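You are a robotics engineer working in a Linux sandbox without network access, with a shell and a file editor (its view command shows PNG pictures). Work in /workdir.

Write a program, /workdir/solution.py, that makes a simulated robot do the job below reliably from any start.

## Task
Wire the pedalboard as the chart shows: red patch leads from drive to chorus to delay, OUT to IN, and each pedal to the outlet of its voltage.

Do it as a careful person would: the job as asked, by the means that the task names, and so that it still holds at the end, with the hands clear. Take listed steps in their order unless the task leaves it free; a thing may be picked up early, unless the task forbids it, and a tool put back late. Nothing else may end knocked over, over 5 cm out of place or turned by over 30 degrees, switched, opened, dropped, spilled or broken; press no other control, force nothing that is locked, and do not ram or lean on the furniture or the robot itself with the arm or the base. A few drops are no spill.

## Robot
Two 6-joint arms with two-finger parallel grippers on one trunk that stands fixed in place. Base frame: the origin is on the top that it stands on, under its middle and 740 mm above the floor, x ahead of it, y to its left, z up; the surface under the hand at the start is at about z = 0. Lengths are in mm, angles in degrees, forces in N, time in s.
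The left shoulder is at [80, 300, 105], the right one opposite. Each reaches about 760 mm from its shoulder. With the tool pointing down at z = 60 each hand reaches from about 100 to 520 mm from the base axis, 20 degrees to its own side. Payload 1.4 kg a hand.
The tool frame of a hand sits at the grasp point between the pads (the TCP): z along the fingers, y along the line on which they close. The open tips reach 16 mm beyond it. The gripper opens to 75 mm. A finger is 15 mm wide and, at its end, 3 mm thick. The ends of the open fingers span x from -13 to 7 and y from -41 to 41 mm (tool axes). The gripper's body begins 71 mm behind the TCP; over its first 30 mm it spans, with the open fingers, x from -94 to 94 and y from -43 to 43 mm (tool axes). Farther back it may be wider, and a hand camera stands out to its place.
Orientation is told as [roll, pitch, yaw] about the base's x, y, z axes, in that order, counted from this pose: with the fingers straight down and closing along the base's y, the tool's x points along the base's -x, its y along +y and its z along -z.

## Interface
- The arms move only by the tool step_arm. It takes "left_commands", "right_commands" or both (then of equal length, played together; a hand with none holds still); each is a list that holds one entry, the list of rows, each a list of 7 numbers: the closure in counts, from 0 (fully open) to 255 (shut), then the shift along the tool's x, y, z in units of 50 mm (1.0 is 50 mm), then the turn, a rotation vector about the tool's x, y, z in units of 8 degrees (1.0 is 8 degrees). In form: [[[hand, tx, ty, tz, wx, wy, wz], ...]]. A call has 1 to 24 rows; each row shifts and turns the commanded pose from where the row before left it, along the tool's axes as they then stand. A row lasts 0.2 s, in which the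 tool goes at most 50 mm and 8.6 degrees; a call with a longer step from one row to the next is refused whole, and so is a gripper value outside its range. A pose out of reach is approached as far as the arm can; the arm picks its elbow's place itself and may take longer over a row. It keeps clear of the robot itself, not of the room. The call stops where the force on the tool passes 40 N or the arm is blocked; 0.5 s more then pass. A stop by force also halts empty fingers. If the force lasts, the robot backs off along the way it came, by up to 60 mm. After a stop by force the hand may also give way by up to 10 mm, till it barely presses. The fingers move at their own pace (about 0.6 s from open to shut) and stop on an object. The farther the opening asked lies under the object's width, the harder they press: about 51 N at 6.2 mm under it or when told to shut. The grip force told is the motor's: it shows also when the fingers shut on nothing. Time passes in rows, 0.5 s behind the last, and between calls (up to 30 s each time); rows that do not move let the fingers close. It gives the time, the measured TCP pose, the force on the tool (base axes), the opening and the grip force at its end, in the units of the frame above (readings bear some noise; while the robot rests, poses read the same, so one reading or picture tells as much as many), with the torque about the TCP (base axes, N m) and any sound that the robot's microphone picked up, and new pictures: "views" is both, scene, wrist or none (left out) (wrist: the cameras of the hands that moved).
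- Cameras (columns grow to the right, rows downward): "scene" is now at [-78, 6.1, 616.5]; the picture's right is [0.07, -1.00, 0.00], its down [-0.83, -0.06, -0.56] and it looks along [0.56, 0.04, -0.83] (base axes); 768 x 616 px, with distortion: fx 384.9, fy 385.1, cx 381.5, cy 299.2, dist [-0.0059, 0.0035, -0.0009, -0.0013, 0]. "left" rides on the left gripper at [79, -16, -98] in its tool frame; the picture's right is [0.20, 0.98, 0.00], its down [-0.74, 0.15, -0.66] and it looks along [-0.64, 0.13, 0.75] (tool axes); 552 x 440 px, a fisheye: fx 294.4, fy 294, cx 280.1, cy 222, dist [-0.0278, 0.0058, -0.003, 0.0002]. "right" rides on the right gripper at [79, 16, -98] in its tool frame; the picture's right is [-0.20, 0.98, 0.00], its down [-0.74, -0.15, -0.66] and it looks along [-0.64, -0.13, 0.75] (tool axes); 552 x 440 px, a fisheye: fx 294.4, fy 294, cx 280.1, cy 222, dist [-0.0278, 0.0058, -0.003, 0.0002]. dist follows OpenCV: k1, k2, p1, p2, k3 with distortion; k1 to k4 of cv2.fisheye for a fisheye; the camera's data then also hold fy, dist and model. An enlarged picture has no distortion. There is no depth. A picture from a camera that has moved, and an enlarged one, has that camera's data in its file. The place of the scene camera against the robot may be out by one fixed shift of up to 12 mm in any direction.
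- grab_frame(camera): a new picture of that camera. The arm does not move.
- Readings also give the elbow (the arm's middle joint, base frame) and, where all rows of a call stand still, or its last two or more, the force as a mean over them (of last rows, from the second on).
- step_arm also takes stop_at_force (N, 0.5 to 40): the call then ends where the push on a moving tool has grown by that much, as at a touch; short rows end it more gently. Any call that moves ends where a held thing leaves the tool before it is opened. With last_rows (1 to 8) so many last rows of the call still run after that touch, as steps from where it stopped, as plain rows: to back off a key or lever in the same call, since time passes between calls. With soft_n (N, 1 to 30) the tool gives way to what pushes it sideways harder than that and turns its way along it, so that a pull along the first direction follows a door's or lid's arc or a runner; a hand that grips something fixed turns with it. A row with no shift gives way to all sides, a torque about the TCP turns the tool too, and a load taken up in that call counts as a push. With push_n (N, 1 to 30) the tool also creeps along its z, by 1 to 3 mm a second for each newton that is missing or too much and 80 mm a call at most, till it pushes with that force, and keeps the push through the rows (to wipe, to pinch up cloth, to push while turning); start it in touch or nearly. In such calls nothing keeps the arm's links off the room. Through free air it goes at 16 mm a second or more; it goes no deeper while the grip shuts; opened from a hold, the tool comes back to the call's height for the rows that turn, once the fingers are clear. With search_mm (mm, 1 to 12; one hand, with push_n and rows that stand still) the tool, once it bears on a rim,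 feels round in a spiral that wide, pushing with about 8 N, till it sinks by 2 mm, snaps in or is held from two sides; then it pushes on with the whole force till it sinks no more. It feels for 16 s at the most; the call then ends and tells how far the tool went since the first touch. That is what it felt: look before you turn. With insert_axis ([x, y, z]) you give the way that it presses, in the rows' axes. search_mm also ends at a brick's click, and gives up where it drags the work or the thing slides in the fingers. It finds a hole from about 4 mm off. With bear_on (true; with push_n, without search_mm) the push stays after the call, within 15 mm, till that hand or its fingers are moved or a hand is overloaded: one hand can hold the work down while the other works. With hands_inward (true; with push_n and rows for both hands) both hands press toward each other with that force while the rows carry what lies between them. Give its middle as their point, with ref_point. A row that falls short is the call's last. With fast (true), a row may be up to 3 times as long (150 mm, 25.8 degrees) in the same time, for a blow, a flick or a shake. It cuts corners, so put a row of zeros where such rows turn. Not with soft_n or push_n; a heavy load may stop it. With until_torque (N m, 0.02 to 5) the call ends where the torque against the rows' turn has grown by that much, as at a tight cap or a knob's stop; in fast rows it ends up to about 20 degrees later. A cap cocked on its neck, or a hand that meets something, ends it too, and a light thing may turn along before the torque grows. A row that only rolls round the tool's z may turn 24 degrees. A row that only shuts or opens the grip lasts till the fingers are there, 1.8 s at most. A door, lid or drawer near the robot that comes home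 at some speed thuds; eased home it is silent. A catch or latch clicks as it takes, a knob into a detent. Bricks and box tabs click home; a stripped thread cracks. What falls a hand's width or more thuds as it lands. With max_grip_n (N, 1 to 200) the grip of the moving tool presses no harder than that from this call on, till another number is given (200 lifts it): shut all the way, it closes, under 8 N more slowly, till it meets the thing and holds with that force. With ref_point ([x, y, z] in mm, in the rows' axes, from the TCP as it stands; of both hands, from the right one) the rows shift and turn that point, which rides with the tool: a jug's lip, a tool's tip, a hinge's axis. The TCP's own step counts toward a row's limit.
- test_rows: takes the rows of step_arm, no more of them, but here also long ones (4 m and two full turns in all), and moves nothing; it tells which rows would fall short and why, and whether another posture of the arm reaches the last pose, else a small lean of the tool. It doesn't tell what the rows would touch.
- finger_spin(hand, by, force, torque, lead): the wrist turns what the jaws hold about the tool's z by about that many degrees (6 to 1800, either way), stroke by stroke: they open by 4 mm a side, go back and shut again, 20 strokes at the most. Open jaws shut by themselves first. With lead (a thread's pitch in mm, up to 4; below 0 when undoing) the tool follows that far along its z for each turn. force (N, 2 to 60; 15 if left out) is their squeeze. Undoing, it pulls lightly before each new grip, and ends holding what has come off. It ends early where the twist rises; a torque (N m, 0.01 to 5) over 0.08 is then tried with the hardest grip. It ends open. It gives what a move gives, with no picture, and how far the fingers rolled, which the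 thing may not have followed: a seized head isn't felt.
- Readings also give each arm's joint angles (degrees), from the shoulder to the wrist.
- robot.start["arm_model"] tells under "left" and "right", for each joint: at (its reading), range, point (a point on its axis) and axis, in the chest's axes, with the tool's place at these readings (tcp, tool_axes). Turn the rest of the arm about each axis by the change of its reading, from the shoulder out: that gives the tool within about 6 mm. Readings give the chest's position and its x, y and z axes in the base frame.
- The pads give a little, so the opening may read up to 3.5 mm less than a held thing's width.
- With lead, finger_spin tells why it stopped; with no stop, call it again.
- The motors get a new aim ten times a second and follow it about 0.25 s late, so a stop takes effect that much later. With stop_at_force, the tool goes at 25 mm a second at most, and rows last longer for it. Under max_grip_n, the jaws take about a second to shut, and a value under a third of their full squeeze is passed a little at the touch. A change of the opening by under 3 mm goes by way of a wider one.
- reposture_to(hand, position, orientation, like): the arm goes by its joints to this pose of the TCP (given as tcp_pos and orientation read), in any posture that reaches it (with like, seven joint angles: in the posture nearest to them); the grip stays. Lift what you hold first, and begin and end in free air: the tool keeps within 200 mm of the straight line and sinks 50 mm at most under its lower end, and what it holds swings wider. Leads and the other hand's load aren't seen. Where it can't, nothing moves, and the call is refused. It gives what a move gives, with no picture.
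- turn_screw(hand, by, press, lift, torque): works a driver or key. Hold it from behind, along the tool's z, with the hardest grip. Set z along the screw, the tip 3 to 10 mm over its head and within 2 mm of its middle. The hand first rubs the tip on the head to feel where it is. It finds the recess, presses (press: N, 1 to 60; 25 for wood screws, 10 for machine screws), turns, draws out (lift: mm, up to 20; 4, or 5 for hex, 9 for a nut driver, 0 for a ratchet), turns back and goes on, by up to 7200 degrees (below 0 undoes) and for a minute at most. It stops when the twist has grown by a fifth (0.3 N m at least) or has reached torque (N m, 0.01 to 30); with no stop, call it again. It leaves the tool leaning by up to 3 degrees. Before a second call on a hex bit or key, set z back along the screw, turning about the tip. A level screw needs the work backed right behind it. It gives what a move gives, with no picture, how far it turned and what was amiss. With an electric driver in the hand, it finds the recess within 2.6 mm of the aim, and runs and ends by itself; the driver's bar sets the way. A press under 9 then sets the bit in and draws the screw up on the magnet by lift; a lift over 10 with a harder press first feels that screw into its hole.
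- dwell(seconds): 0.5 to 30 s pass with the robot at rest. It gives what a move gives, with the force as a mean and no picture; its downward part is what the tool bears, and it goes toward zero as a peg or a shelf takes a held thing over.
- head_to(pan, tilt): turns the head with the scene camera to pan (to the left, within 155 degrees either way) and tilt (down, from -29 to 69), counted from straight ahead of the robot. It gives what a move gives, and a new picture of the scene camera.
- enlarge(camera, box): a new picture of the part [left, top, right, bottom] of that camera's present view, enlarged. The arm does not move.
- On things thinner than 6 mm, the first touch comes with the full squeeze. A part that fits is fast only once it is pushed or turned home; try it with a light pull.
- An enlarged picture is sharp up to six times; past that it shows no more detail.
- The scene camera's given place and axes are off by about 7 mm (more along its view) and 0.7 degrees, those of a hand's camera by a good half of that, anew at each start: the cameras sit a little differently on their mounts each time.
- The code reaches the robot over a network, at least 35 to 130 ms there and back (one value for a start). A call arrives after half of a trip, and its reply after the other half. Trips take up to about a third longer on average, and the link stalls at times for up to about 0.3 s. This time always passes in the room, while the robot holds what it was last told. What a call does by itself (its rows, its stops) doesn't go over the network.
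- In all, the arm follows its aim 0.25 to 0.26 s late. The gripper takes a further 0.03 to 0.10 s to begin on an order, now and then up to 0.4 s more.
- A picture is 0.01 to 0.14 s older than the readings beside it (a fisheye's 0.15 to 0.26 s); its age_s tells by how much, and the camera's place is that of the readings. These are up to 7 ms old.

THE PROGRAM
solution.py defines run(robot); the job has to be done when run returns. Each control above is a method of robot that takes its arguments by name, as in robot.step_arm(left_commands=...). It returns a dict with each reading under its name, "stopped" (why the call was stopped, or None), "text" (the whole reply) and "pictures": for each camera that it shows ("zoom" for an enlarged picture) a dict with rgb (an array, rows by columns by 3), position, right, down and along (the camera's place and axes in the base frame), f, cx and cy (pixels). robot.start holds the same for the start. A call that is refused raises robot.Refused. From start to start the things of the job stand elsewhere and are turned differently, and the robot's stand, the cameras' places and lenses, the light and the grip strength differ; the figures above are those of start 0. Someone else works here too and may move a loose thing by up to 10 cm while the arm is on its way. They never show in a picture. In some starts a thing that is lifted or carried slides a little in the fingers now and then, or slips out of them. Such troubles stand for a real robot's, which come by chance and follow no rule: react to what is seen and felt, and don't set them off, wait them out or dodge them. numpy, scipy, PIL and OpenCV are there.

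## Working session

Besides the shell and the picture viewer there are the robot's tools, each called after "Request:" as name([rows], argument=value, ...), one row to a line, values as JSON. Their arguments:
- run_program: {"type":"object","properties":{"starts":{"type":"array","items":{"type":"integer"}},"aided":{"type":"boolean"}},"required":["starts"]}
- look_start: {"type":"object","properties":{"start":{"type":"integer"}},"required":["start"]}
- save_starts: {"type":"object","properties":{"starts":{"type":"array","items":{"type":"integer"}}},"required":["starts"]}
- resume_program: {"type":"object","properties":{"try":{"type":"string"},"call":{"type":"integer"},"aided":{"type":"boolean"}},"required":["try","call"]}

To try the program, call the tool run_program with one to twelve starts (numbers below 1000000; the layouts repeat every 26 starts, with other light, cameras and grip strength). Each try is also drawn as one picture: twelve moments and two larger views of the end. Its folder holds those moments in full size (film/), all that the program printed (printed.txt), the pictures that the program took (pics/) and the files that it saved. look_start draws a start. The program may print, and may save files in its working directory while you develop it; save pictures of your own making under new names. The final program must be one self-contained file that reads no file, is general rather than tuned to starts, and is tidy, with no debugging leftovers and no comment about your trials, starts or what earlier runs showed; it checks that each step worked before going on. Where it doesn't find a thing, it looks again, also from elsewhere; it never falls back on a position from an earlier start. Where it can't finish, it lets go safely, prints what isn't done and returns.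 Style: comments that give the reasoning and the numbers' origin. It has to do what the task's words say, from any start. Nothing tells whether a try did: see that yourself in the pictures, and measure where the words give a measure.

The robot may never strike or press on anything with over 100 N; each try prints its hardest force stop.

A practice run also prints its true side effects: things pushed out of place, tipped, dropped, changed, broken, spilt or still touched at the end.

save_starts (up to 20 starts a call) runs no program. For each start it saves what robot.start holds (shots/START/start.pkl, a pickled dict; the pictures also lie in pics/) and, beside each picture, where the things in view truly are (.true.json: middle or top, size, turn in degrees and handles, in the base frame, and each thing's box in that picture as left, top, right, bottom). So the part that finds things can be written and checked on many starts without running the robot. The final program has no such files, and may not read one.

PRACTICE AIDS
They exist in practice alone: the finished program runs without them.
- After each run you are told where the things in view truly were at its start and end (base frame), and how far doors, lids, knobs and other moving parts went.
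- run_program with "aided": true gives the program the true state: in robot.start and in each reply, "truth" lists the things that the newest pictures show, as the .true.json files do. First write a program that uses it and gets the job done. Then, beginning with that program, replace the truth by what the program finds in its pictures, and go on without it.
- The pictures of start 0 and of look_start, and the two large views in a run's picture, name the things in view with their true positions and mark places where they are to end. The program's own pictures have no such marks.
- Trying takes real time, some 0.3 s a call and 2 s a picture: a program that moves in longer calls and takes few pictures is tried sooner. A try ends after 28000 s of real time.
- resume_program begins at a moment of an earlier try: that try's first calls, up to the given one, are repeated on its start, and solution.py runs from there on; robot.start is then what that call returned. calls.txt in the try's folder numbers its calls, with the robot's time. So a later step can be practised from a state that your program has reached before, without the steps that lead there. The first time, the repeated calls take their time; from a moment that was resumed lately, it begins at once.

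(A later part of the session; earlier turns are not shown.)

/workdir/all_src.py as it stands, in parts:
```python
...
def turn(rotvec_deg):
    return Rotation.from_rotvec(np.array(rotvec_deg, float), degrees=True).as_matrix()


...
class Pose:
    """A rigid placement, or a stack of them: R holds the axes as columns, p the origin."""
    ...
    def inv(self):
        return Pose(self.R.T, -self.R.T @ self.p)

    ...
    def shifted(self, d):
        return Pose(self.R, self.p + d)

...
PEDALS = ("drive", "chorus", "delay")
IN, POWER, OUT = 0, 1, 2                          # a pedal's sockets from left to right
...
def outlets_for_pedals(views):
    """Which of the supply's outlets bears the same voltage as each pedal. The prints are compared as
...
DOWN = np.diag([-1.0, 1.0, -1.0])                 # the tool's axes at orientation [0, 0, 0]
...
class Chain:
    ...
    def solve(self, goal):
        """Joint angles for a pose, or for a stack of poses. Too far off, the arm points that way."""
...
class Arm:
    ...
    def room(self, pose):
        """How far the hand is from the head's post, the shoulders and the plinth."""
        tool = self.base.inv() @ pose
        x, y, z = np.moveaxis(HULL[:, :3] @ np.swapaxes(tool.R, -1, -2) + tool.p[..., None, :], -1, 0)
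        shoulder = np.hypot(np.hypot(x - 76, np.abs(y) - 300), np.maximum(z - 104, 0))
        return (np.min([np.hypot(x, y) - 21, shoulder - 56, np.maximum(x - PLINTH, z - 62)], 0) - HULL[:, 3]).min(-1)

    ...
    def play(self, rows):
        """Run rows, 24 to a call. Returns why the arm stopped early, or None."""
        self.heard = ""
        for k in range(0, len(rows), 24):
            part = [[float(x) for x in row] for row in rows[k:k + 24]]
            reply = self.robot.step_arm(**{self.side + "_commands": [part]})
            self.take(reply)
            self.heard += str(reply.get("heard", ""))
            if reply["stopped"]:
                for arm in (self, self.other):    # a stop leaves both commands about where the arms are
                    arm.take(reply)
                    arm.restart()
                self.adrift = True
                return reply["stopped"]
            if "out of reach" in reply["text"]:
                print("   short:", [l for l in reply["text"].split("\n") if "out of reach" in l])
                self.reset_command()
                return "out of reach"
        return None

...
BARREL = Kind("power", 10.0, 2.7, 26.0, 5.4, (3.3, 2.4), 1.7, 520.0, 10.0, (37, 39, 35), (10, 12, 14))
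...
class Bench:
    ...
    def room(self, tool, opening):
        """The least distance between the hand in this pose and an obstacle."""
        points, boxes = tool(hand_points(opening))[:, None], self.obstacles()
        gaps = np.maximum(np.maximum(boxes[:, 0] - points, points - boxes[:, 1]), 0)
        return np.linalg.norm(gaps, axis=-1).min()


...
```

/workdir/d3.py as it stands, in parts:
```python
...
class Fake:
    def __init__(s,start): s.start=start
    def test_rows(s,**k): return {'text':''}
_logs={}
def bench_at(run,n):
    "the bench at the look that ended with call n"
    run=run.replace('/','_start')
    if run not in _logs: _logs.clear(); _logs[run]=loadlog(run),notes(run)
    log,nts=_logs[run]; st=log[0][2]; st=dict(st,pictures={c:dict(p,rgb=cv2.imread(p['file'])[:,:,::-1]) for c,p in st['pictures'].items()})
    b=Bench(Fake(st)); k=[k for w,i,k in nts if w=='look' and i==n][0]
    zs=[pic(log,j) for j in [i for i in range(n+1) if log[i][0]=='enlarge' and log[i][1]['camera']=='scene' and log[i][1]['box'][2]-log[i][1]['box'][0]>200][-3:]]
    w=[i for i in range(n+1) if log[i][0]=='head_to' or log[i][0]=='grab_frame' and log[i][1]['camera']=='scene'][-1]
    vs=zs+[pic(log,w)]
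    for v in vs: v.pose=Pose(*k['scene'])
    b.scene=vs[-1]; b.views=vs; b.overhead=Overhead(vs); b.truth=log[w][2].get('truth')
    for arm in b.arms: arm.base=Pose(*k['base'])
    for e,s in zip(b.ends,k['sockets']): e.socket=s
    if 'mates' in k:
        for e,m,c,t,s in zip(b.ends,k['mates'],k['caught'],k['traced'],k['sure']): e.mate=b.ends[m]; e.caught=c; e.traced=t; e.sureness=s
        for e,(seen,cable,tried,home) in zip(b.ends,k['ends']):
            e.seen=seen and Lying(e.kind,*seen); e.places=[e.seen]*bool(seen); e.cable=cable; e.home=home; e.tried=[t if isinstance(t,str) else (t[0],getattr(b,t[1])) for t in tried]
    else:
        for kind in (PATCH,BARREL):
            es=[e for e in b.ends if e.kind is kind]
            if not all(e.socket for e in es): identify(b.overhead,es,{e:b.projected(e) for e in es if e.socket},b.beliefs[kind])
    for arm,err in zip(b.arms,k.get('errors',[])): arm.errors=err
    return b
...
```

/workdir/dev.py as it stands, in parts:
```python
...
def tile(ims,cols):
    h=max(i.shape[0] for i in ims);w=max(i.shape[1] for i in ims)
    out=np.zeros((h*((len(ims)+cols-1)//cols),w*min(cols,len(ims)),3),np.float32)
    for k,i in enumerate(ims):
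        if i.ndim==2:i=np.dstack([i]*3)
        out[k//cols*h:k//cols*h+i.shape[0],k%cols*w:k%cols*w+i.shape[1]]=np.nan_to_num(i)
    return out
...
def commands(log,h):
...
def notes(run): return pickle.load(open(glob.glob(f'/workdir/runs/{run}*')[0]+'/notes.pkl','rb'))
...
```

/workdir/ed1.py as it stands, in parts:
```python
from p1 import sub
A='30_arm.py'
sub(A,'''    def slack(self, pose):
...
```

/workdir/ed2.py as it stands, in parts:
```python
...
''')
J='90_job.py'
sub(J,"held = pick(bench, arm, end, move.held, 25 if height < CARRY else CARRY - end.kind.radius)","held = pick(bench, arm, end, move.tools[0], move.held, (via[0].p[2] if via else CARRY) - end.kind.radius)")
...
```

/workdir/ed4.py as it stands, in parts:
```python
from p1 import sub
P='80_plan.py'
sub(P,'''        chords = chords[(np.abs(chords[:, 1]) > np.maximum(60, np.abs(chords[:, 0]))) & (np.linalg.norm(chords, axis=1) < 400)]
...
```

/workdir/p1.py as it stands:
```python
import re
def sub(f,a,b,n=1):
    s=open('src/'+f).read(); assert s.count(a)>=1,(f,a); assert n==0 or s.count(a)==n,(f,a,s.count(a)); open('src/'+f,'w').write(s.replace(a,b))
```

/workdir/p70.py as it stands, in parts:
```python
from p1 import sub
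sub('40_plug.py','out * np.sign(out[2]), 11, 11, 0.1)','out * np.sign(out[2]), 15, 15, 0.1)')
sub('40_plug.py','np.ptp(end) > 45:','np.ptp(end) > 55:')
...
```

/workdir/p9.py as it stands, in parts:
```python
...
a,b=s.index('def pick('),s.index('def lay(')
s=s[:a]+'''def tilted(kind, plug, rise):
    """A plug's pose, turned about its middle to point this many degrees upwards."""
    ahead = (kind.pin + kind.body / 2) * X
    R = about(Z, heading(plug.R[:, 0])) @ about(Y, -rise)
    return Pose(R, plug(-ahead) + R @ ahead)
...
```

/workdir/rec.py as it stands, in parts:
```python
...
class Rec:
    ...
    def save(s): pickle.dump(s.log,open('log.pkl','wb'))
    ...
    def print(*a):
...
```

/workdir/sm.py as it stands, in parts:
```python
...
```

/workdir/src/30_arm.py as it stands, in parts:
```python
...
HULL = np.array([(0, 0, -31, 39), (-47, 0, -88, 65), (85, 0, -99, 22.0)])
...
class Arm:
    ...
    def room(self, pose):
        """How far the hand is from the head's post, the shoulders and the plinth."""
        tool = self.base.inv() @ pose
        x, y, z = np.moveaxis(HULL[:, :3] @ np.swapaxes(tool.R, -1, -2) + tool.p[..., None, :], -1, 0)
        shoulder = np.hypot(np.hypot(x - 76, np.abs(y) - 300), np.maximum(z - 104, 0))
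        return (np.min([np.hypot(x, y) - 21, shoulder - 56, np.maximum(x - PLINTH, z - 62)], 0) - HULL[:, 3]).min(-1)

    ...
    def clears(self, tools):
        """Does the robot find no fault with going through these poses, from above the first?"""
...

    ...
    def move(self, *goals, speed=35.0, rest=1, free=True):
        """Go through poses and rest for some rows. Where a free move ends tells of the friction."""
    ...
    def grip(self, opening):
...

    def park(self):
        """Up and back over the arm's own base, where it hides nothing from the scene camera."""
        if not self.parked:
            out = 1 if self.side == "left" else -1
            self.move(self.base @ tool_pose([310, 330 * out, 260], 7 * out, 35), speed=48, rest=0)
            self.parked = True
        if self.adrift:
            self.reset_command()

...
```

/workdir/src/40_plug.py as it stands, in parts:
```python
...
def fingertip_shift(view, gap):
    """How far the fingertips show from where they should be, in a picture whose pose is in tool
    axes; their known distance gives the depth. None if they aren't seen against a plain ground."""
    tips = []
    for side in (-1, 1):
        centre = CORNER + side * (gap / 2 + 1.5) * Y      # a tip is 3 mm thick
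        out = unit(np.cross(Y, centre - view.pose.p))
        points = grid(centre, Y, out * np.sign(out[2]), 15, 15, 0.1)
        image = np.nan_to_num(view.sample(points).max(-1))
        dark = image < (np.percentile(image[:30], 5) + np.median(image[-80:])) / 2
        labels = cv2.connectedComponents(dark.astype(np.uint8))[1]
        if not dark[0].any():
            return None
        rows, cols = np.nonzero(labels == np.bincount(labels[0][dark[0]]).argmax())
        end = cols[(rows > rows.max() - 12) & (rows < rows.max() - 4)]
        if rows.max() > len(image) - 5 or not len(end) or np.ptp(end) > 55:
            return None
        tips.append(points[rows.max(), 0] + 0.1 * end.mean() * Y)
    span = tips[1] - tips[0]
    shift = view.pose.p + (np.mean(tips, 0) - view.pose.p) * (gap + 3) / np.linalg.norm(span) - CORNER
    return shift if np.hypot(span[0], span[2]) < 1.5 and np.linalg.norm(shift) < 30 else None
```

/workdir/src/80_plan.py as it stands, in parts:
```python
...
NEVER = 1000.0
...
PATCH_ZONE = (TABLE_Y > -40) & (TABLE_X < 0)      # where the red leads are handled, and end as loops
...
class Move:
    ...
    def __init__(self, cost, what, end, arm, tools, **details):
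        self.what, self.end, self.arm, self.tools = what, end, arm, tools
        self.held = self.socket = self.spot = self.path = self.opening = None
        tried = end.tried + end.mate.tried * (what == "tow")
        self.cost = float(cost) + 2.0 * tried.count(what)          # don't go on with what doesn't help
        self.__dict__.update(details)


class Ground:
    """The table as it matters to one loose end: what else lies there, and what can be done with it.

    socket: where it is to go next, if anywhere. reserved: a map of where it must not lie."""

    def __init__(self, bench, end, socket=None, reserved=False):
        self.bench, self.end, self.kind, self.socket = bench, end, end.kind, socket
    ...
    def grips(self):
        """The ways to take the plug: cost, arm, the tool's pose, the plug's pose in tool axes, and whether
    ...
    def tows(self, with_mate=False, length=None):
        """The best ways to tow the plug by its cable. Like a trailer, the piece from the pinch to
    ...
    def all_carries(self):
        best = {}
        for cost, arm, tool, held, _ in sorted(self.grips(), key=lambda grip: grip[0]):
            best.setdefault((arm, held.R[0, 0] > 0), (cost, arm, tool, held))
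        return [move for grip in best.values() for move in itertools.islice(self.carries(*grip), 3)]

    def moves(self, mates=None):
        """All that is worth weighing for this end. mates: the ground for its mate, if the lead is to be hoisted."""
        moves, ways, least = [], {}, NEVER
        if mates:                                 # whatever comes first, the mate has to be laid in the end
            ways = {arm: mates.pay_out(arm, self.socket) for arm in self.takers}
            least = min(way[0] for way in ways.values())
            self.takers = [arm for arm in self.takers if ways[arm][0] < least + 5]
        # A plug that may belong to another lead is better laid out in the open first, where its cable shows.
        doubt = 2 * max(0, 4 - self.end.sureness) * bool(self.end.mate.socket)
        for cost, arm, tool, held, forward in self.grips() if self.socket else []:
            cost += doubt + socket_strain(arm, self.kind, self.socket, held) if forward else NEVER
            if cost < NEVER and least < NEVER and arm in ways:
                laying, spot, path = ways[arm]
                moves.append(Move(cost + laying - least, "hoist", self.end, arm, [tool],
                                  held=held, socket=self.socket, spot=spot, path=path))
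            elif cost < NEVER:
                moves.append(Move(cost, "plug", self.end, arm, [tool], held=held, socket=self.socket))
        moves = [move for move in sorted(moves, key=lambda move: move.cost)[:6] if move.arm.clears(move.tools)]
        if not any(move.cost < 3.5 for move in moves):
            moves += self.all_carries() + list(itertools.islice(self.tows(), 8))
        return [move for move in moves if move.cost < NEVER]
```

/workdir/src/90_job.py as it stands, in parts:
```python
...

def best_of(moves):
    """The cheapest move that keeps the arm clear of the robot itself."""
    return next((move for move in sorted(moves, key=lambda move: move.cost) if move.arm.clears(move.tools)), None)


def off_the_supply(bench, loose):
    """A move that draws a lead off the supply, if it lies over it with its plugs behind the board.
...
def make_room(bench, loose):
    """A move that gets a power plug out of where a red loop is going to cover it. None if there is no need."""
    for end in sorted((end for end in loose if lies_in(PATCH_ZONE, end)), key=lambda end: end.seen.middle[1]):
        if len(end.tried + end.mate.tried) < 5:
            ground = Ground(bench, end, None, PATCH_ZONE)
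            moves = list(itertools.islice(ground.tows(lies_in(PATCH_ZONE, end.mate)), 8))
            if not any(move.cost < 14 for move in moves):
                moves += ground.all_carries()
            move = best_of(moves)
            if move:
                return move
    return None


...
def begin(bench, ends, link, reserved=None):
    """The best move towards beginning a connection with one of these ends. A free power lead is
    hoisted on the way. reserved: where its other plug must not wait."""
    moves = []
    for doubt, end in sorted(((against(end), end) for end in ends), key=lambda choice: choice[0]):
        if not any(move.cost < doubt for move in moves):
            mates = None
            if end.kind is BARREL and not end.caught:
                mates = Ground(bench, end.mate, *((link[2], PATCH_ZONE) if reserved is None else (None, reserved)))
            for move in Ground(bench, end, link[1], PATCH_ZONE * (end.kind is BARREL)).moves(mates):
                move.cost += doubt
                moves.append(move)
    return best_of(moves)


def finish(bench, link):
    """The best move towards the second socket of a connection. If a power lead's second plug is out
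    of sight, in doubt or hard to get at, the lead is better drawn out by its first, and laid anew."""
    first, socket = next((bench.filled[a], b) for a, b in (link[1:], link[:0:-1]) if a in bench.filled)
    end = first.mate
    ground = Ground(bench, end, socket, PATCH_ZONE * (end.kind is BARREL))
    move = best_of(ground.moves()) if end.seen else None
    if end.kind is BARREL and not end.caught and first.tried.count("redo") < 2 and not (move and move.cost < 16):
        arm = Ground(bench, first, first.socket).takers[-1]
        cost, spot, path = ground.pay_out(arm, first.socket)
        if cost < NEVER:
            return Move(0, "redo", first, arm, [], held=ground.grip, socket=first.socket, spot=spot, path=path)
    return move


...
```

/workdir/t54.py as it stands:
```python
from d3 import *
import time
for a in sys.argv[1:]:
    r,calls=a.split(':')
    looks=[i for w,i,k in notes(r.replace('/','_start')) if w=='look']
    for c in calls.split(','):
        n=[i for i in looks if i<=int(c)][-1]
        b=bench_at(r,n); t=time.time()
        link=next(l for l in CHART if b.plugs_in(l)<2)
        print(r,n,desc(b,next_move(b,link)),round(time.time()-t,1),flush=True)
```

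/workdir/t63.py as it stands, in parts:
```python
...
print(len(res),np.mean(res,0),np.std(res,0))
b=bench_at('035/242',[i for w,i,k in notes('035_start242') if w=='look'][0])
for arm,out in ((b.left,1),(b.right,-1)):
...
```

View /workdir/v/a.png

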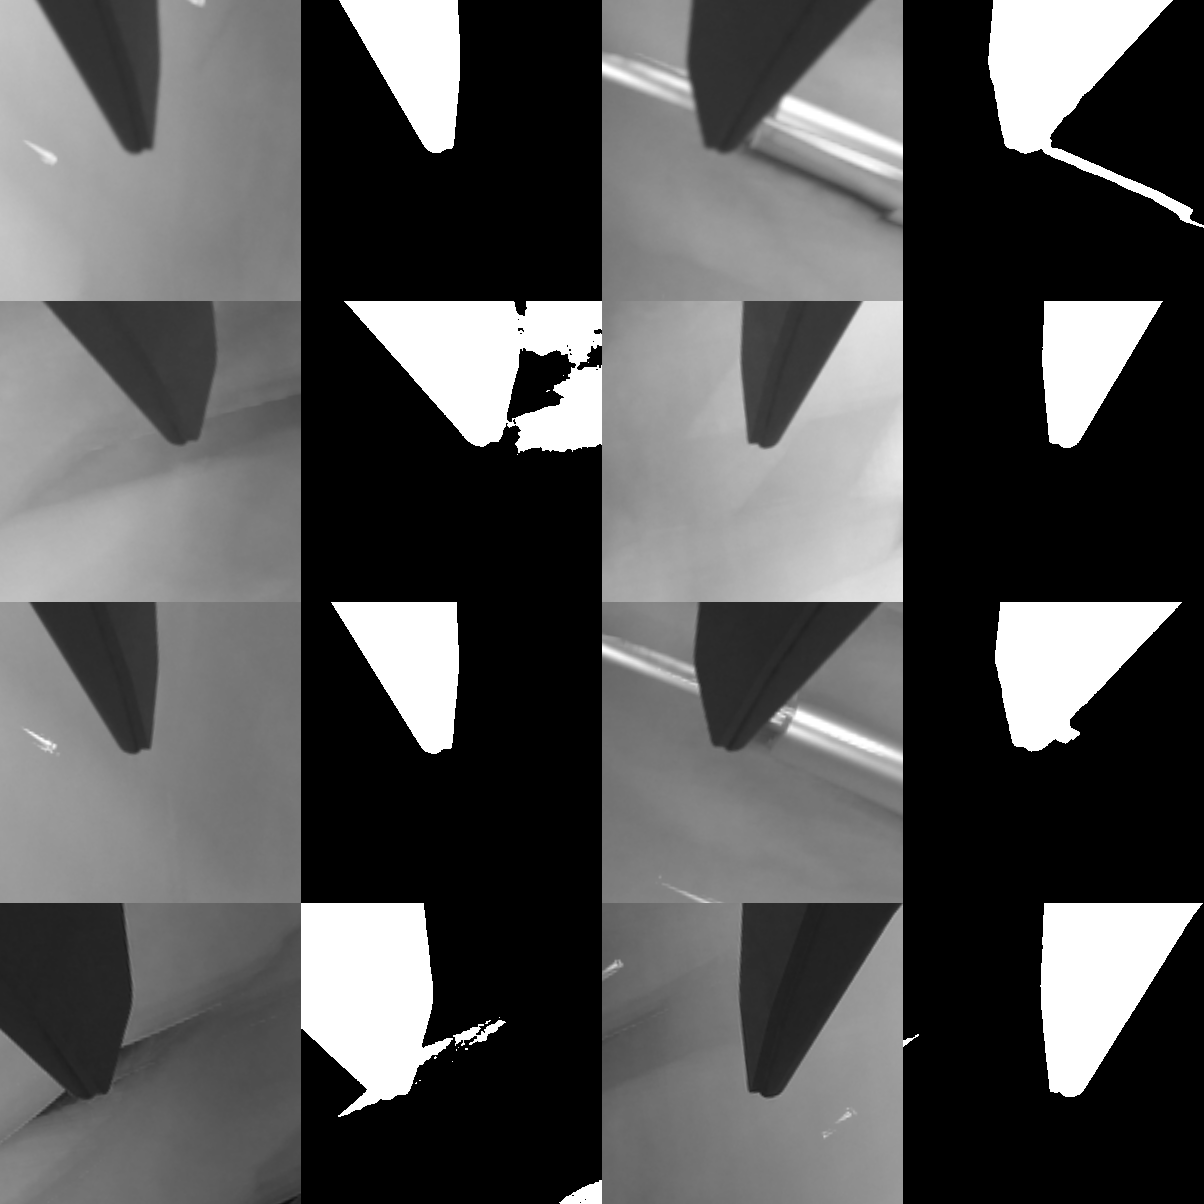

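```bash
cd /workdir && cat > p71.py <<'EOF'
from p1 import sub
sub('40_plug.py','dark = image < (np.percentile(image[:30], 5) + np.median(image[-80:])) / 2','dark = image < 0.6 * np.percentile(image[:30], 5) + 0.4 * np.median(image[-150:])')
EOF
PYTHONPATH=. python p71.py && python t63.py | head -8; python sm.py 035 | cut -c1-600; python tops.py 035/242:50,112,200,-1
```

```text
021_start124right None
021_start127left None
022_start124right None
030_start144right [  8.48  -3.69 -10.  ]
030_start150right None
035_start228right None
035_start252left [ 14.1    0.39 -12.02]
135 [ 0.15 -0.25 -0.96] [3.46 2.25 4.12]
228/L20 55:H4r 122:H8r 183:P1l 248:P0r 298:P3l(18) 359:P2l 411:C9r 455:P9l 507:P5r 577:H6r 639:P7r DONE
230/L22 53:H4r 124:H6r(8) !arm was held back! 188:H6r !arm was held back! 251:C6r 289:T6l !arm was stopped (stopped in row 1 ! 318:H6r 380:P0l(9) 435:P1l 480:P3l(15) 539:P2l 583:P7l 634:C5r 675:P5l 729:H8r 821:P9r DONE
238/L4 44:P7r(10) 88:C6l~ 120:P6r 188:H8r 247:P3l 313:P2r 366:P1l(19) 422:P0l 464:C9r 506:P9l 566:H4r 627:P5r DONE
242/L8 60:H8r 125:T4l(7) !hand doesn't feel one power cable! 145:T4l(10) 169:H4r(11) 232:P0l !arm was stopped (out of reach)! SEARCH SEARCH 279:C5r SEARCH SEARCH 361:P5l 423:P0l !arm was stopped (out of reach)! SEARCH SEARCH 470:C9r SEARCH SEARCH 542:P9l 613:P0l(12) !arm was stopped (out of reach)! SEARCH SEARCH 669:H6r SEARCH SEARCH 767:P7r SEARCH SEARCH STUCK
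243/L9 44:H8r(9) 119:H5r 193:C6r(10) 227:P2l 292:P3r 345:P1l(10) 399:P0l 437:C4r 486:P4l 533:P9r !arm was stopped (stopped in row 4 ! 594:R8r !power plug doesn't enter its socke! 696:H9r 757:P8r 830:C6r~(15) !arm was held back! 873:T7r(14) !arm was held back! 899:C6r~(17) !arm was held back! 943:H7r(9) !arm was held back! 998:T7r(18) !arm was held back! 1032:T7l(16) !arm was held back! 1065:C6r~(18) 1110:H6r !power lead is caught! 1170:P6r 1220:P7l(16) 1260:RESEAT 1285:RESEAT DONE
252/L18 !camera doesn't show fingertips cle! !camera doesn't show fingertips cle! !camera doesn't show fingertips cle! !camera doesn't show fingertips cle! !camera doesn't show fingertips cle! !camera doesn't show fingertips cle! !camera doesn't show fingertips cle! !camera doesn't show fingertips cle! !camera doesn't show fingertips cle! !camera doesn't show fingertips cle! !camera doesn't show fingertips cle! !camera doesn't show fingertips cle! !camera doesn't show fingertips cle! !camera doesn't show fingertips cle! !camera doesn't show fingertips cle! !camera doesn't show fingertips cle! 
255/L21 50:H6r 123:H4r 181:P3l(13) 248:P2r 308:P1l(16) 361:P0l 404:C5r !hand holds 0.0 mm instead of 10.8! 420:C5r(12) 464:P5l 515:P7r 581:H8r 642:P9r DONE
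260/L0 53:H8r 115:H6r 179:P3l 239:P2l 285:C1r~(18) 316:P0l 362:T1l 395:P1l 435:C7r 481:P7l 532:C9r 576:P9l 629:H4r 709:P5r DONE
262/L2 53:H4r 113:H7r 174:P3l 228:P2r 278:P1l(14) 334:P0l 380:T6r(14) 403:C6r 449:P6l 502:P5r 573:H8r 636:P9r DONE
263/L3 40:T5r 73:H6r 145:H8r 209:P1l 264:P0r 320:P3l(16) 378:P2l 421:C9r 462:C9r 506:P9l 566:P7r 644:H4r 707:P5r DONE
265/L5 50:H8r 112:H4r 173:P2l 233:P3r 282:P1l(11) 342:P0l 384:C5r 432:P5l 482:P9r SEARCH STUCK
267/L7 53:H8r 124:H7r 191:P2l 250:P3l 303:T0l(10) 328:P0l(8) 381:P1l 423:P6l 476:C9r 523:P9l 568:H5r(10) 631:P4r DONE
```

View /workdir/v/a.png

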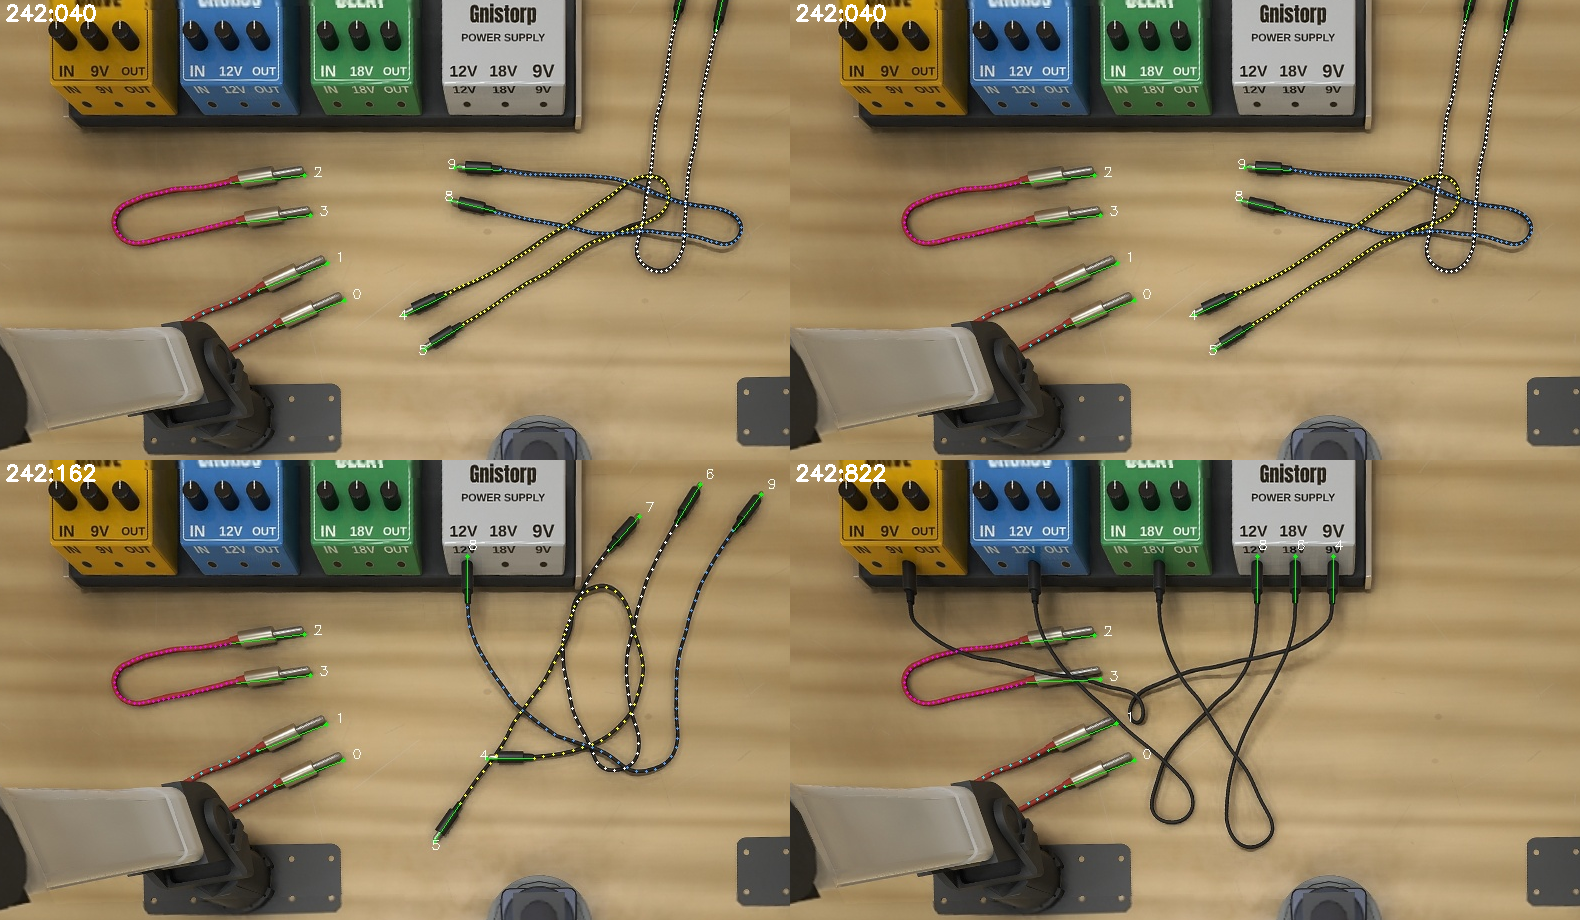

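```bash
cd /workdir && sed -i 's/for l in CHART/for l in PATCHES+b.feeds/' t54.py && python - <<'EOF'
import re
s=open('d3.py').read()
s=s.replace("    for arm in b.arms: arm.base=Pose(*k['base'])\n","    for arm in b.arms: arm.base=Pose(*k['base'])\n    b.feeds=[(BARREL,('supply',j),(p,POWER)) for p,j in zip(PEDALS,outlets_for_pedals(vs[:2]))]\n")
open('d3.py','w').write(s)
EOF
cat > t65.py <<'EOF'
from d3 import *
log=loadlog('035_start242')
for i in range(222,280):
    n,k,r=log[i]
    if n=='test_rows': print(i,list(k)[0],r['text'][:330].replace('\n',' | '))
    if n=='step_arm' and 'out of reach' in r['text']: print(i,r['text'][:600])
EOF
python t65.py; grep -n "^\[2[2-7][0-9] " runs/035_start242/out.txt | cut -c1-260
```

```text
231 left_commands every row is in reach
232 left_commands every row is in reach
234 t: 274.8
left_tcp_pos: [164.6, 247.6, 67.2]
left_orientation: [0.7, -18.4, -96.3]
left_force: [1.9, 1.1, 3.0]
left_torque: [0.08, 0.03, 0.07]
left_finger_gap: 36.0
left_finger_force: 0.0
left_joint angles: [21.8, -39.4, 0.0, 142.3, 71.3, 72.5, -73.5]
left_elbow: [-79.4, 354.7, 310.4]
left hand out of reach, approached as far as the arm can: row 1 (row 1: the arm would meet the robot's body; short by 26.0 mm and 1.0 degrees)
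right_tcp_pos: [307.3, -319.6, 279.0]
right_orientation: [2.6, -39.7, -6.9]
right_force: [0.3, 0.5, -3.3]
right_torque: [-0.05, -0.05, -0.11]
right_finger_gap: 18.4
right_f
243 left_commands left hand would fall short: row 2 (row 2: the arm would meet the robot's body; short by 43.0 mm and 0.0 degrees; another posture of the arm reaches the last pose)
244 right_commands right hand would fall short: row 2 (row 2: the arm would meet the other arm; short by 14.0 mm and 0.0 degrees; another posture of the arm reaches the last pose)
245 right_commands right hand would fall short: row 2 (row 2: the arm would meet the other arm; short by 14.0 mm and 0.0 degrees; another posture of the arm reaches the last pose)
246 right_commands right hand would fall short: row 2 (row 2: the arm would meet the other arm; short by 14.0 mm and 0.0 degrees; another posture of the arm reaches the last pose)
247 left_commands left hand would fall short: row 2 (row 2: the arm would meet the robot's body; short by 43.0 mm and 0.0 degrees; another posture of the arm reaches the last pose)
248 left_commands left hand would fall short: row 2 (row 2: the arm would meet the robot's body; short by 43.0 mm and 0.0 degrees; another posture of the arm reaches the last pose)
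249 left_commands left hand would fall short: row 2 (row 2: the arm would meet the robot's body; short by 43.0 mm and 0.0 degrees; another posture of the arm reaches the last pose)
254 left_commands left hand would fall short: row 2 (row 2: the arm would meet the robot's body; short by 43.0 mm and 0.0 degrees; another posture of the arm reaches the last pose)
255 right_commands right hand would fall short: row 2 (row 2: the arm would meet the other arm; short by 14.0 mm and 0.0 degrees; another posture of the arm reaches the last pose)
256 right_commands right hand would fall short: row 2 (row 2: the arm would meet the other arm; short by 14.0 mm and 0.0 degrees; another posture of the arm reaches the last pose)
257 right_commands right hand would fall short: row 2 (row 2: the arm would meet the other arm; short by 14.0 mm and 0.0 degrees; another posture of the arm reaches the last pose)
258 left_commands left hand would fall short: row 2 (row 2: the arm would meet the robot's body; short by 43.0 mm and 0.0 degrees; another posture of the arm reaches the last pose)
259 left_commands left hand would fall short: row 2 (row 2: the arm would meet the robot's body; short by 43.0 mm and 0.0 degrees; another posture of the arm reaches the last pose)
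260 left_commands left hand would fall short: row 2 (row 2: the arm would meet the robot's body; short by 43.0 mm and 0.0 degrees; another posture of the arm reaches the last pose)
261 left_commands left hand would fall short: row 2 (row 2: the arm would meet the robot's body; short by 43.0 mm and 0.0 degrees; another posture of the arm reaches the last pose)
262 right_commands right hand would fall short: row 2 (row 2: the arm would meet the other arm; short by 14.0 mm and 0.0 degrees; another posture of the arm reaches the last pose)
263 right_commands right hand would fall short: row 2 (row 2: the arm would meet the other arm; short by 14.0 mm and 0.0 degrees; another posture of the arm reaches the last pose)
264 right_commands right hand would fall short: row 2 (row 2: the arm would meet the other arm; short by 14.0 mm and 0.0 degrees; another posture of the arm reaches the last pose)
265 left_commands left hand would fall short: row 2 (row 2: the arm would meet the robot's body; short by 43.0 mm and 0.0 degrees; another posture of the arm reaches the last pose)
266 left_commands left hand would fall short: row 2 (row 2: the arm would meet the robot's body; short by 43.0 mm and 0.0 degrees; another posture of the arm reaches the last pose)
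267 left_commands left hand would fall short: row 2 (row 2: the arm would meet the robot's body; short by 43.0 mm and 0.0 degrees; another posture of the arm reaches the last pose)
272 left_commands left hand would fall short: row 2 (row 2: the arm would meet the robot's body; short by 42.0 mm and 0.0 degrees; another posture of the arm reaches the last pose)
273 right_commands right hand would fall short: row 2 (row 2: the arm would meet the other arm; short by 13.0 mm and 0.0 degrees; another posture of the arm reaches the last pose)
274 right_commands right hand would fall short: row 2 (row 2: the arm would meet the other arm; short by 13.0 mm and 0.0 degrees; another posture of the arm reaches the last pose)
275 right_commands right hand would fall short: row 2 (row 2: the arm would meet the other arm; short by 13.0 mm and 0.0 degrees; another posture of the arm reaches the last pose)
276 left_commands left hand would fall short: row 2 (row 2: the arm would meet the robot's body; short by 42.0 mm and 0.0 degrees; another posture of the arm reaches the last pose)
277 left_commands left hand would fall short: row 2 (row 2: the arm would meet the robot's body; short by 42.0 mm and 0.0 degrees; another posture of the arm reaches the last pose)
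278 left_commands left hand would fall short: row 2 (row 2: the arm would meet the robot's body; short by 42.0 mm and 0.0 degrees; another posture of the arm reaches the last pose)
279 right_commands every row is in reach
97:[220 256s]    touched [ 2.5 -2.2  1.3]
98:[221 257s]    entered [ 3.5 -2.5  1.5]
99:[222 259s]    pushed 10 [15.6 -1.7  0.7] [-15.2  -5.6  -4.1] snap
100:[230 265s] look base [-347.  -205.6] 1.8 [1.0, 1.0, 0.97, 0.95, None, 1.0, 1.0, 1.0, None, 1.0] mates 0-1:14 2-3:14 4-5:13 6-7:6 8-9:6
101:[232 265s] STEP plug 0 [-186.9   30.3] -69 left cost 0.4 ('delay', 0) None ('pitch', 20, '')
102:[234 275s]    short: ["left hand out of reach, approached as far as the arm can: row 1 (row 1: the arm would meet the robot's body; short by 26.0 mm and 1.0 degrees)"]
103:[235 276s]    trace 
104:[235 276s] Setback: the left arm was stopped (out of reach)
105:[242 283s] look base [-347.  -205.6] 1.8 [0.99, 1.0, 0.97, 0.95, None, 1.0, 1.0, 1.0, None, 1.0] mates 0-1:14 2-3:14 4-5:14 6-7:6 8-9:6
106:[249 283s] SEARCH []
107:[267 283s] SEARCH []
108:[279 283s] STEP carry 5 [ 156.7 -469. ] -19 right cost 5.4 None ([-70.0, -350.0], -40) ('pitch', 20, '')
```

```bash
cd /workdir && cat > t65.py <<'EOF'
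from d3 import *
log=loadlog('035_start242')
cm=commands(log,'left')
def cmd_before(i): return cm[max(j for j in cm if j<i)]
for i in (231,232,243,247,248,249):
    n,k,r=log[i]; c=cmd_before(i); last=[log[j][2] for j in range(i) if 'left_finger_gap' in log[j][2]][-1]
    print(i,'gap',last['left_finger_gap'],'cmd',c.p,last['left_tcp_pos'],r['text'][:120])
    for row in k['left_commands'][0]:
        c=c@Pose(turn(np.array(row[4:])*8),np.array(row[1:4])*50); print('    ',c.p,Rotation.from_matrix(c.R@DOWN).as_euler('xyz',degrees=True))
print(cm[233].p,cm[234].p,Rotation.from_matrix(cm[234].R@DOWN).as_euler('xyz',degrees=True),len(log[234][1]['left_commands'][0]))
b=bench_at('035/242',230)
for i in (231,243):
    c=cmd_before(i)
    for row in log[i][1]['left_commands'][0]:
        c=c@Pose(turn(np.array(row[4:])*8),np.array(row[1:4])*50); print(i,b.left.room(b.left.base@c),b.left.chain.solve(c))
EOF
python t65.py; ls; 
```

```text
231 gap 12.0 cmd [308.13 340.1  264.11] [305.4, 340.3, 263.1] every row is in reach
     [164.43 246.48  68.9 ] [ -0.07 -18.58 -96.11]
     [164.17 246.58  18.88] [ -0.07 -18.58 -96.11]
232 gap 12.0 cmd [308.13 340.1  264.11] [305.4, 340.3, 263.1] every row is in reach
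     [164.43 246.48  68.9 ] [ -0.07 -18.58 -96.11]
     [164.17 246.58  18.88] [ -0.07 -18.58 -96.11]
243 gap 36.0 cmd [307.53 343.69 264.19] [302.5, 340.6, 259.7] left hand would fall short: row 2 (row 2: the arm would meet the robot's body; short by 43.0 mm and 0.0 degrees; another
     [164.42 246.67  68.9 ] [ -0.07 -18.58 -96.14]
     [164.16 246.77  18.89] [ -0.07 -18.58 -96.14]
247 gap 36.0 cmd [307.53 343.69 264.19] [302.5, 340.6, 259.7] left hand would fall short: row 2 (row 2: the arm would meet the robot's body; short by 43.0 mm and 0.0 degrees; another
     [164.42 246.67  68.9 ] [ -0.07 -18.58 -96.14]
     [164.16 246.77  18.89] [ -0.07 -18.58 -96.14]
     [234.98 165.8   17.91] [  0.69 -18.44 -82.41]
248 gap 36.0 cmd [307.53 343.69 264.19] [302.5, 340.6, 259.7] left hand would fall short: row 2 (row 2: the arm would meet the robot's body; short by 43.0 mm and 0.0 degrees; another
     [164.42 246.67  68.9 ] [ -0.07 -18.58 -96.14]
     [164.16 246.77  18.89] [ -0.07 -18.58 -96.14]
     [220.23 150.99  17.92] [  0.85 -18.45 -82.44]
249 gap 36.0 cmd [307.53 343.69 264.19] [302.5, 340.6, 259.7] left hand would fall short: row 2 (row 2: the arm would meet the robot's body; short by 43.0 mm and 0.0 degrees; another
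     [164.42 246.67  68.9 ] [ -0.07 -18.58 -96.14]
     [164.16 246.77  18.89] [ -0.07 -18.58 -96.14]
     [246.88 165.03  17.84] [  1.22 -18.54 -62.51]
[163.99 244.72  69.69] [162.36 245.37  39.16] [ -0.81 -18.95 -96.56] 3
231 4.610798470916777 [ 21.8  -38.69 141.77  71.8   72.12 -73.51]
231 -9.021594858581025 [ 21.8  -37.35 152.73  59.49  72.12 -73.51]
243 4.529836045612953 [ 21.71 -38.69 141.76  71.84  72.1  -73.65]
243 -9.150115949148926 [ 21.71 -37.35 152.73  59.54  72.1  -73.65]
all_src.py
cam.py
coll.npy
coll.npz
coll2.npy
crop.py
d2.py
d3.py
dev.py
e.py
e0.py
ed1.py
ed2.py
ed3.py
ed4.py
ed5.py
ex.py
exp_common.py
fin.py
final.py
fits.py
ins.py
kin.py
m26.py
mem.log
mk.sh
mkset.py
p1.py
p2.py
p3.py
p4.py
p5.py
p50.py
p51.py
p52.py
p6.py
p60.py
p61.py
p62.py
p63.py
p7.py
p70.py
p71.py
p8.py
p9.py
pics
po.py
rec.py
runs
set
shots
sm.py
solution.py
src
src_old1
src_old10
src_old2
src_old3
src_old4
src_old5
src_old6
src_old7
src_old8
src_old9
start0
t1.py
t10.py
t11.py
t12.py
t13.py
t2.py
t20.py
t21.py
t22.py
t23.py
t24.py
t25.py
t26.py
t27.py
t28.py
t29.py
t3.py
t30.py
t31.py
t32.py
t33.py
t34.py
t35.py
t36.py
t37.py
t38.py
t39.py
t4.py
t40.py
t41.py
t42.py
t43.py
t44.py
t45.py
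t46.py
t47.py
t48.py
t49.py
t5.py
t50.py
t51.py
t52.py
t53.py
t54.py
t55.py
t56.py
t57.py
t58.py
t59.py
t6.py
t60.py
t61.py
t62.py
t63.py
t64.py
t65.py
t7.py
t8.py
t9.py
tips.pkl
tl.py
tops.py
v
x1.py
x2.py
```

```bash
cd /workdir && cat > p72.py <<'EOF'
from p1 import sub
sub('30_arm.py','''        tool = self.base.inv() @ pose
        x, y, z = np.moveaxis(HULL''','''        tool = (self.base.inv() @ pose).shifted(-self.errors[6:])
        x, y, z = np.moveaxis(HULL''')
sub('30_arm.py','''        """Up and back over the arm's own base, where it hides nothing from the scene camera."""
        if not self.parked:
            out = 1 if self.side == "left" else -1
''','''        """Up and back over the arm's own base, where it hides nothing from the scene camera. The
        fingers open as wide as they do for a plug, since test_rows reckons with them as they are."""
        if not self.parked:
            out, self.opening = 1 if self.side == "left" else -1, 36
''')
sub('80_plan.py','''        self.__dict__.update(details)

''','''        self.__dict__.update(details)


def best_of(moves):
    """The cheapest move that keeps the arm clear of the robot itself; None if there is none."""
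    moves = sorted((move for move in moves if move and move.cost < NEVER), key=lambda move: move.cost)
    return next((move for move in moves if move.arm.clears(move.tools)), None)

''')
sub('90_job.py','''def best_of(moves):
    """The cheapest move that keeps the arm clear of the robot itself."""
    return next((move for move in sorted(moves, key=lambda move: move.cost) if move.arm.clears(move.tools)), None)


''','')
sub('80_plan.py','''        best = {}
        for cost, arm, tool, held, _ in sorted(self.grips(), key=lambda grip: grip[0]):
            best.setdefault((arm, held.R[0, 0] > 0), (cost, arm, tool, held))
''','''        """A few carries with each arm's best grip from behind, and with its best from the front."""
        best = {}
        for cost, arm, tool, held, _ in sorted(self.grips(), key=lambda grip: grip[0]):
            way = arm, held.R[0, 0] > 0
            if way not in best and arm.clears([tool]):
                best[way] = cost, arm, tool, held
''')
sub('80_plan.py','''    def moves(self, mates=None):
        """All that is worth weighing for this end. mates: the ground for its mate, if the lead is to be hoisted."""''','''    def best_move(self, mates=None):
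        """The best move towards the socket. mates: the ground for its mate, if the lead is to be hoisted."""''')
sub('80_plan.py','''        moves = [move for move in sorted(moves, key=lambda move: move.cost)[:6] if move.arm.clears(move.tools)]
        if not any(move.cost < 3.5 for move in moves):
            moves += self.all_carries() + list(itertools.islice(self.tows(), 8))
        return [move for move in moves if move.cost < NEVER]
''','''        move = best_of(moves)
        if move and move.cost < 3.5:              # no move that only prepares costs less
            return move
        return best_of([move, *self.all_carries(), *itertools.islice(self.tows(), 8)])
''')
sub('90_job.py','''            for move in Ground(bench, end, link[1], PATCH_ZONE * (end.kind is BARREL)).moves(mates):
                move.cost += doubt
                moves.append(move)
    return best_of(moves)
''','''            move = Ground(bench, end, link[1], PATCH_ZONE * (end.kind is BARREL)).best_move(mates)
            if move:
                move.cost += doubt
                moves.append(move)
    return min(moves, key=lambda move: move.cost, default=None)
''')
sub('90_job.py','move = best_of(ground.moves()) if end.seen else None','move = end.seen and ground.best_move()')
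EOF
PYTHONPATH=. python p72.py && grep -n errors runs/035_start242/out.txt && python t54.py 035/242:230,242 && python tops.py 035/265:50,112,173,384,482,-1
```

```text
8:[18 29s]    errors [ 1.1 -0.5  0.1 -0.7 -1.2  1.8  4.4 -0.9 -2.3]
16:[35 50s]    errors [-0.7  0.5  0.9  1.9  1.8 -0.3 11.3 -5.4 -0.6]
035/242 230 ('carry', 0, [-187.0, 30.0], -69, 'r', 3.9, None, ([-115.0, -50.0], -80), '') 0.3
035/242 242 ('carry', 0, [-187.0, 31.0], -69, 'r', 4.0, None, ([-115.0, -50.0], -80), '') 0.3
```

View /workdir/v/a.png

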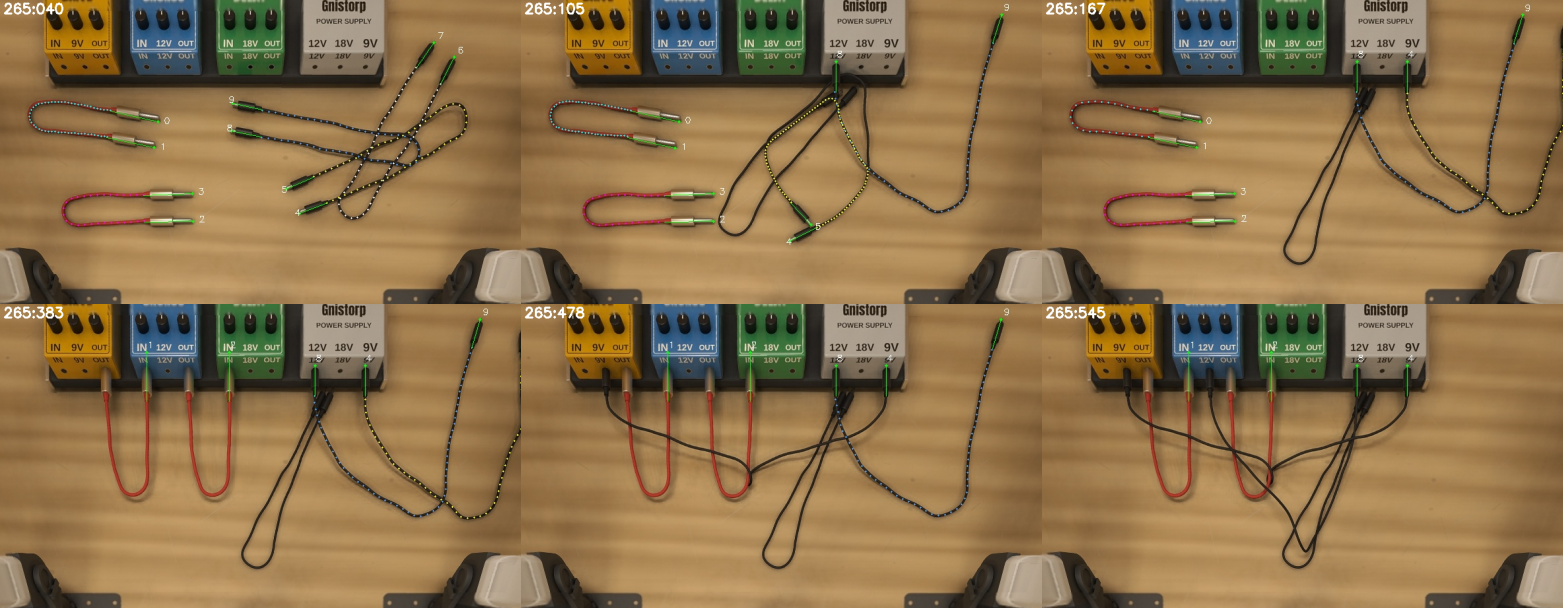

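```bash
cd /workdir && cat > t66.py <<'EOF'
from d3 import *
ims=[]
for d in sorted(glob.glob('runs/03[3-5]_*'),key=lambda d:int(d.split('start')[1])%26):
    r=d[5:]; nts=notes(r); looks=[(i,k) for w,i,k in nts if w=='look']
    hs=[i for w,i,k in nts if w=='move' and k['what']=='hoist']
    if not hs: continue
    a=[i for i,k in looks if i<=hs[0]][-1]; b=[i for i,k in looks if i>hs[0]][0]
    pair=[]
    for n in (a,b):
        im=cv2.imread(f'{d}/top_{n:03d}.jpg')[80:620,330:1000,::-1]
        im=cv2.resize(im,None,fx=.4,fy=.4,interpolation=cv2.INTER_AREA).copy(); cv2.putText(im,f"{r[9:]} L{int(r[9:])%26}",(2,14),0,.5,(255,255,255),1); pair.append(im)
    ims.append(np.hstack(pair))
save(tile(ims[:18],3)); save(tile(ims[18:],3),'b')
EOF
python t66.py
```

```text
(no output)
```

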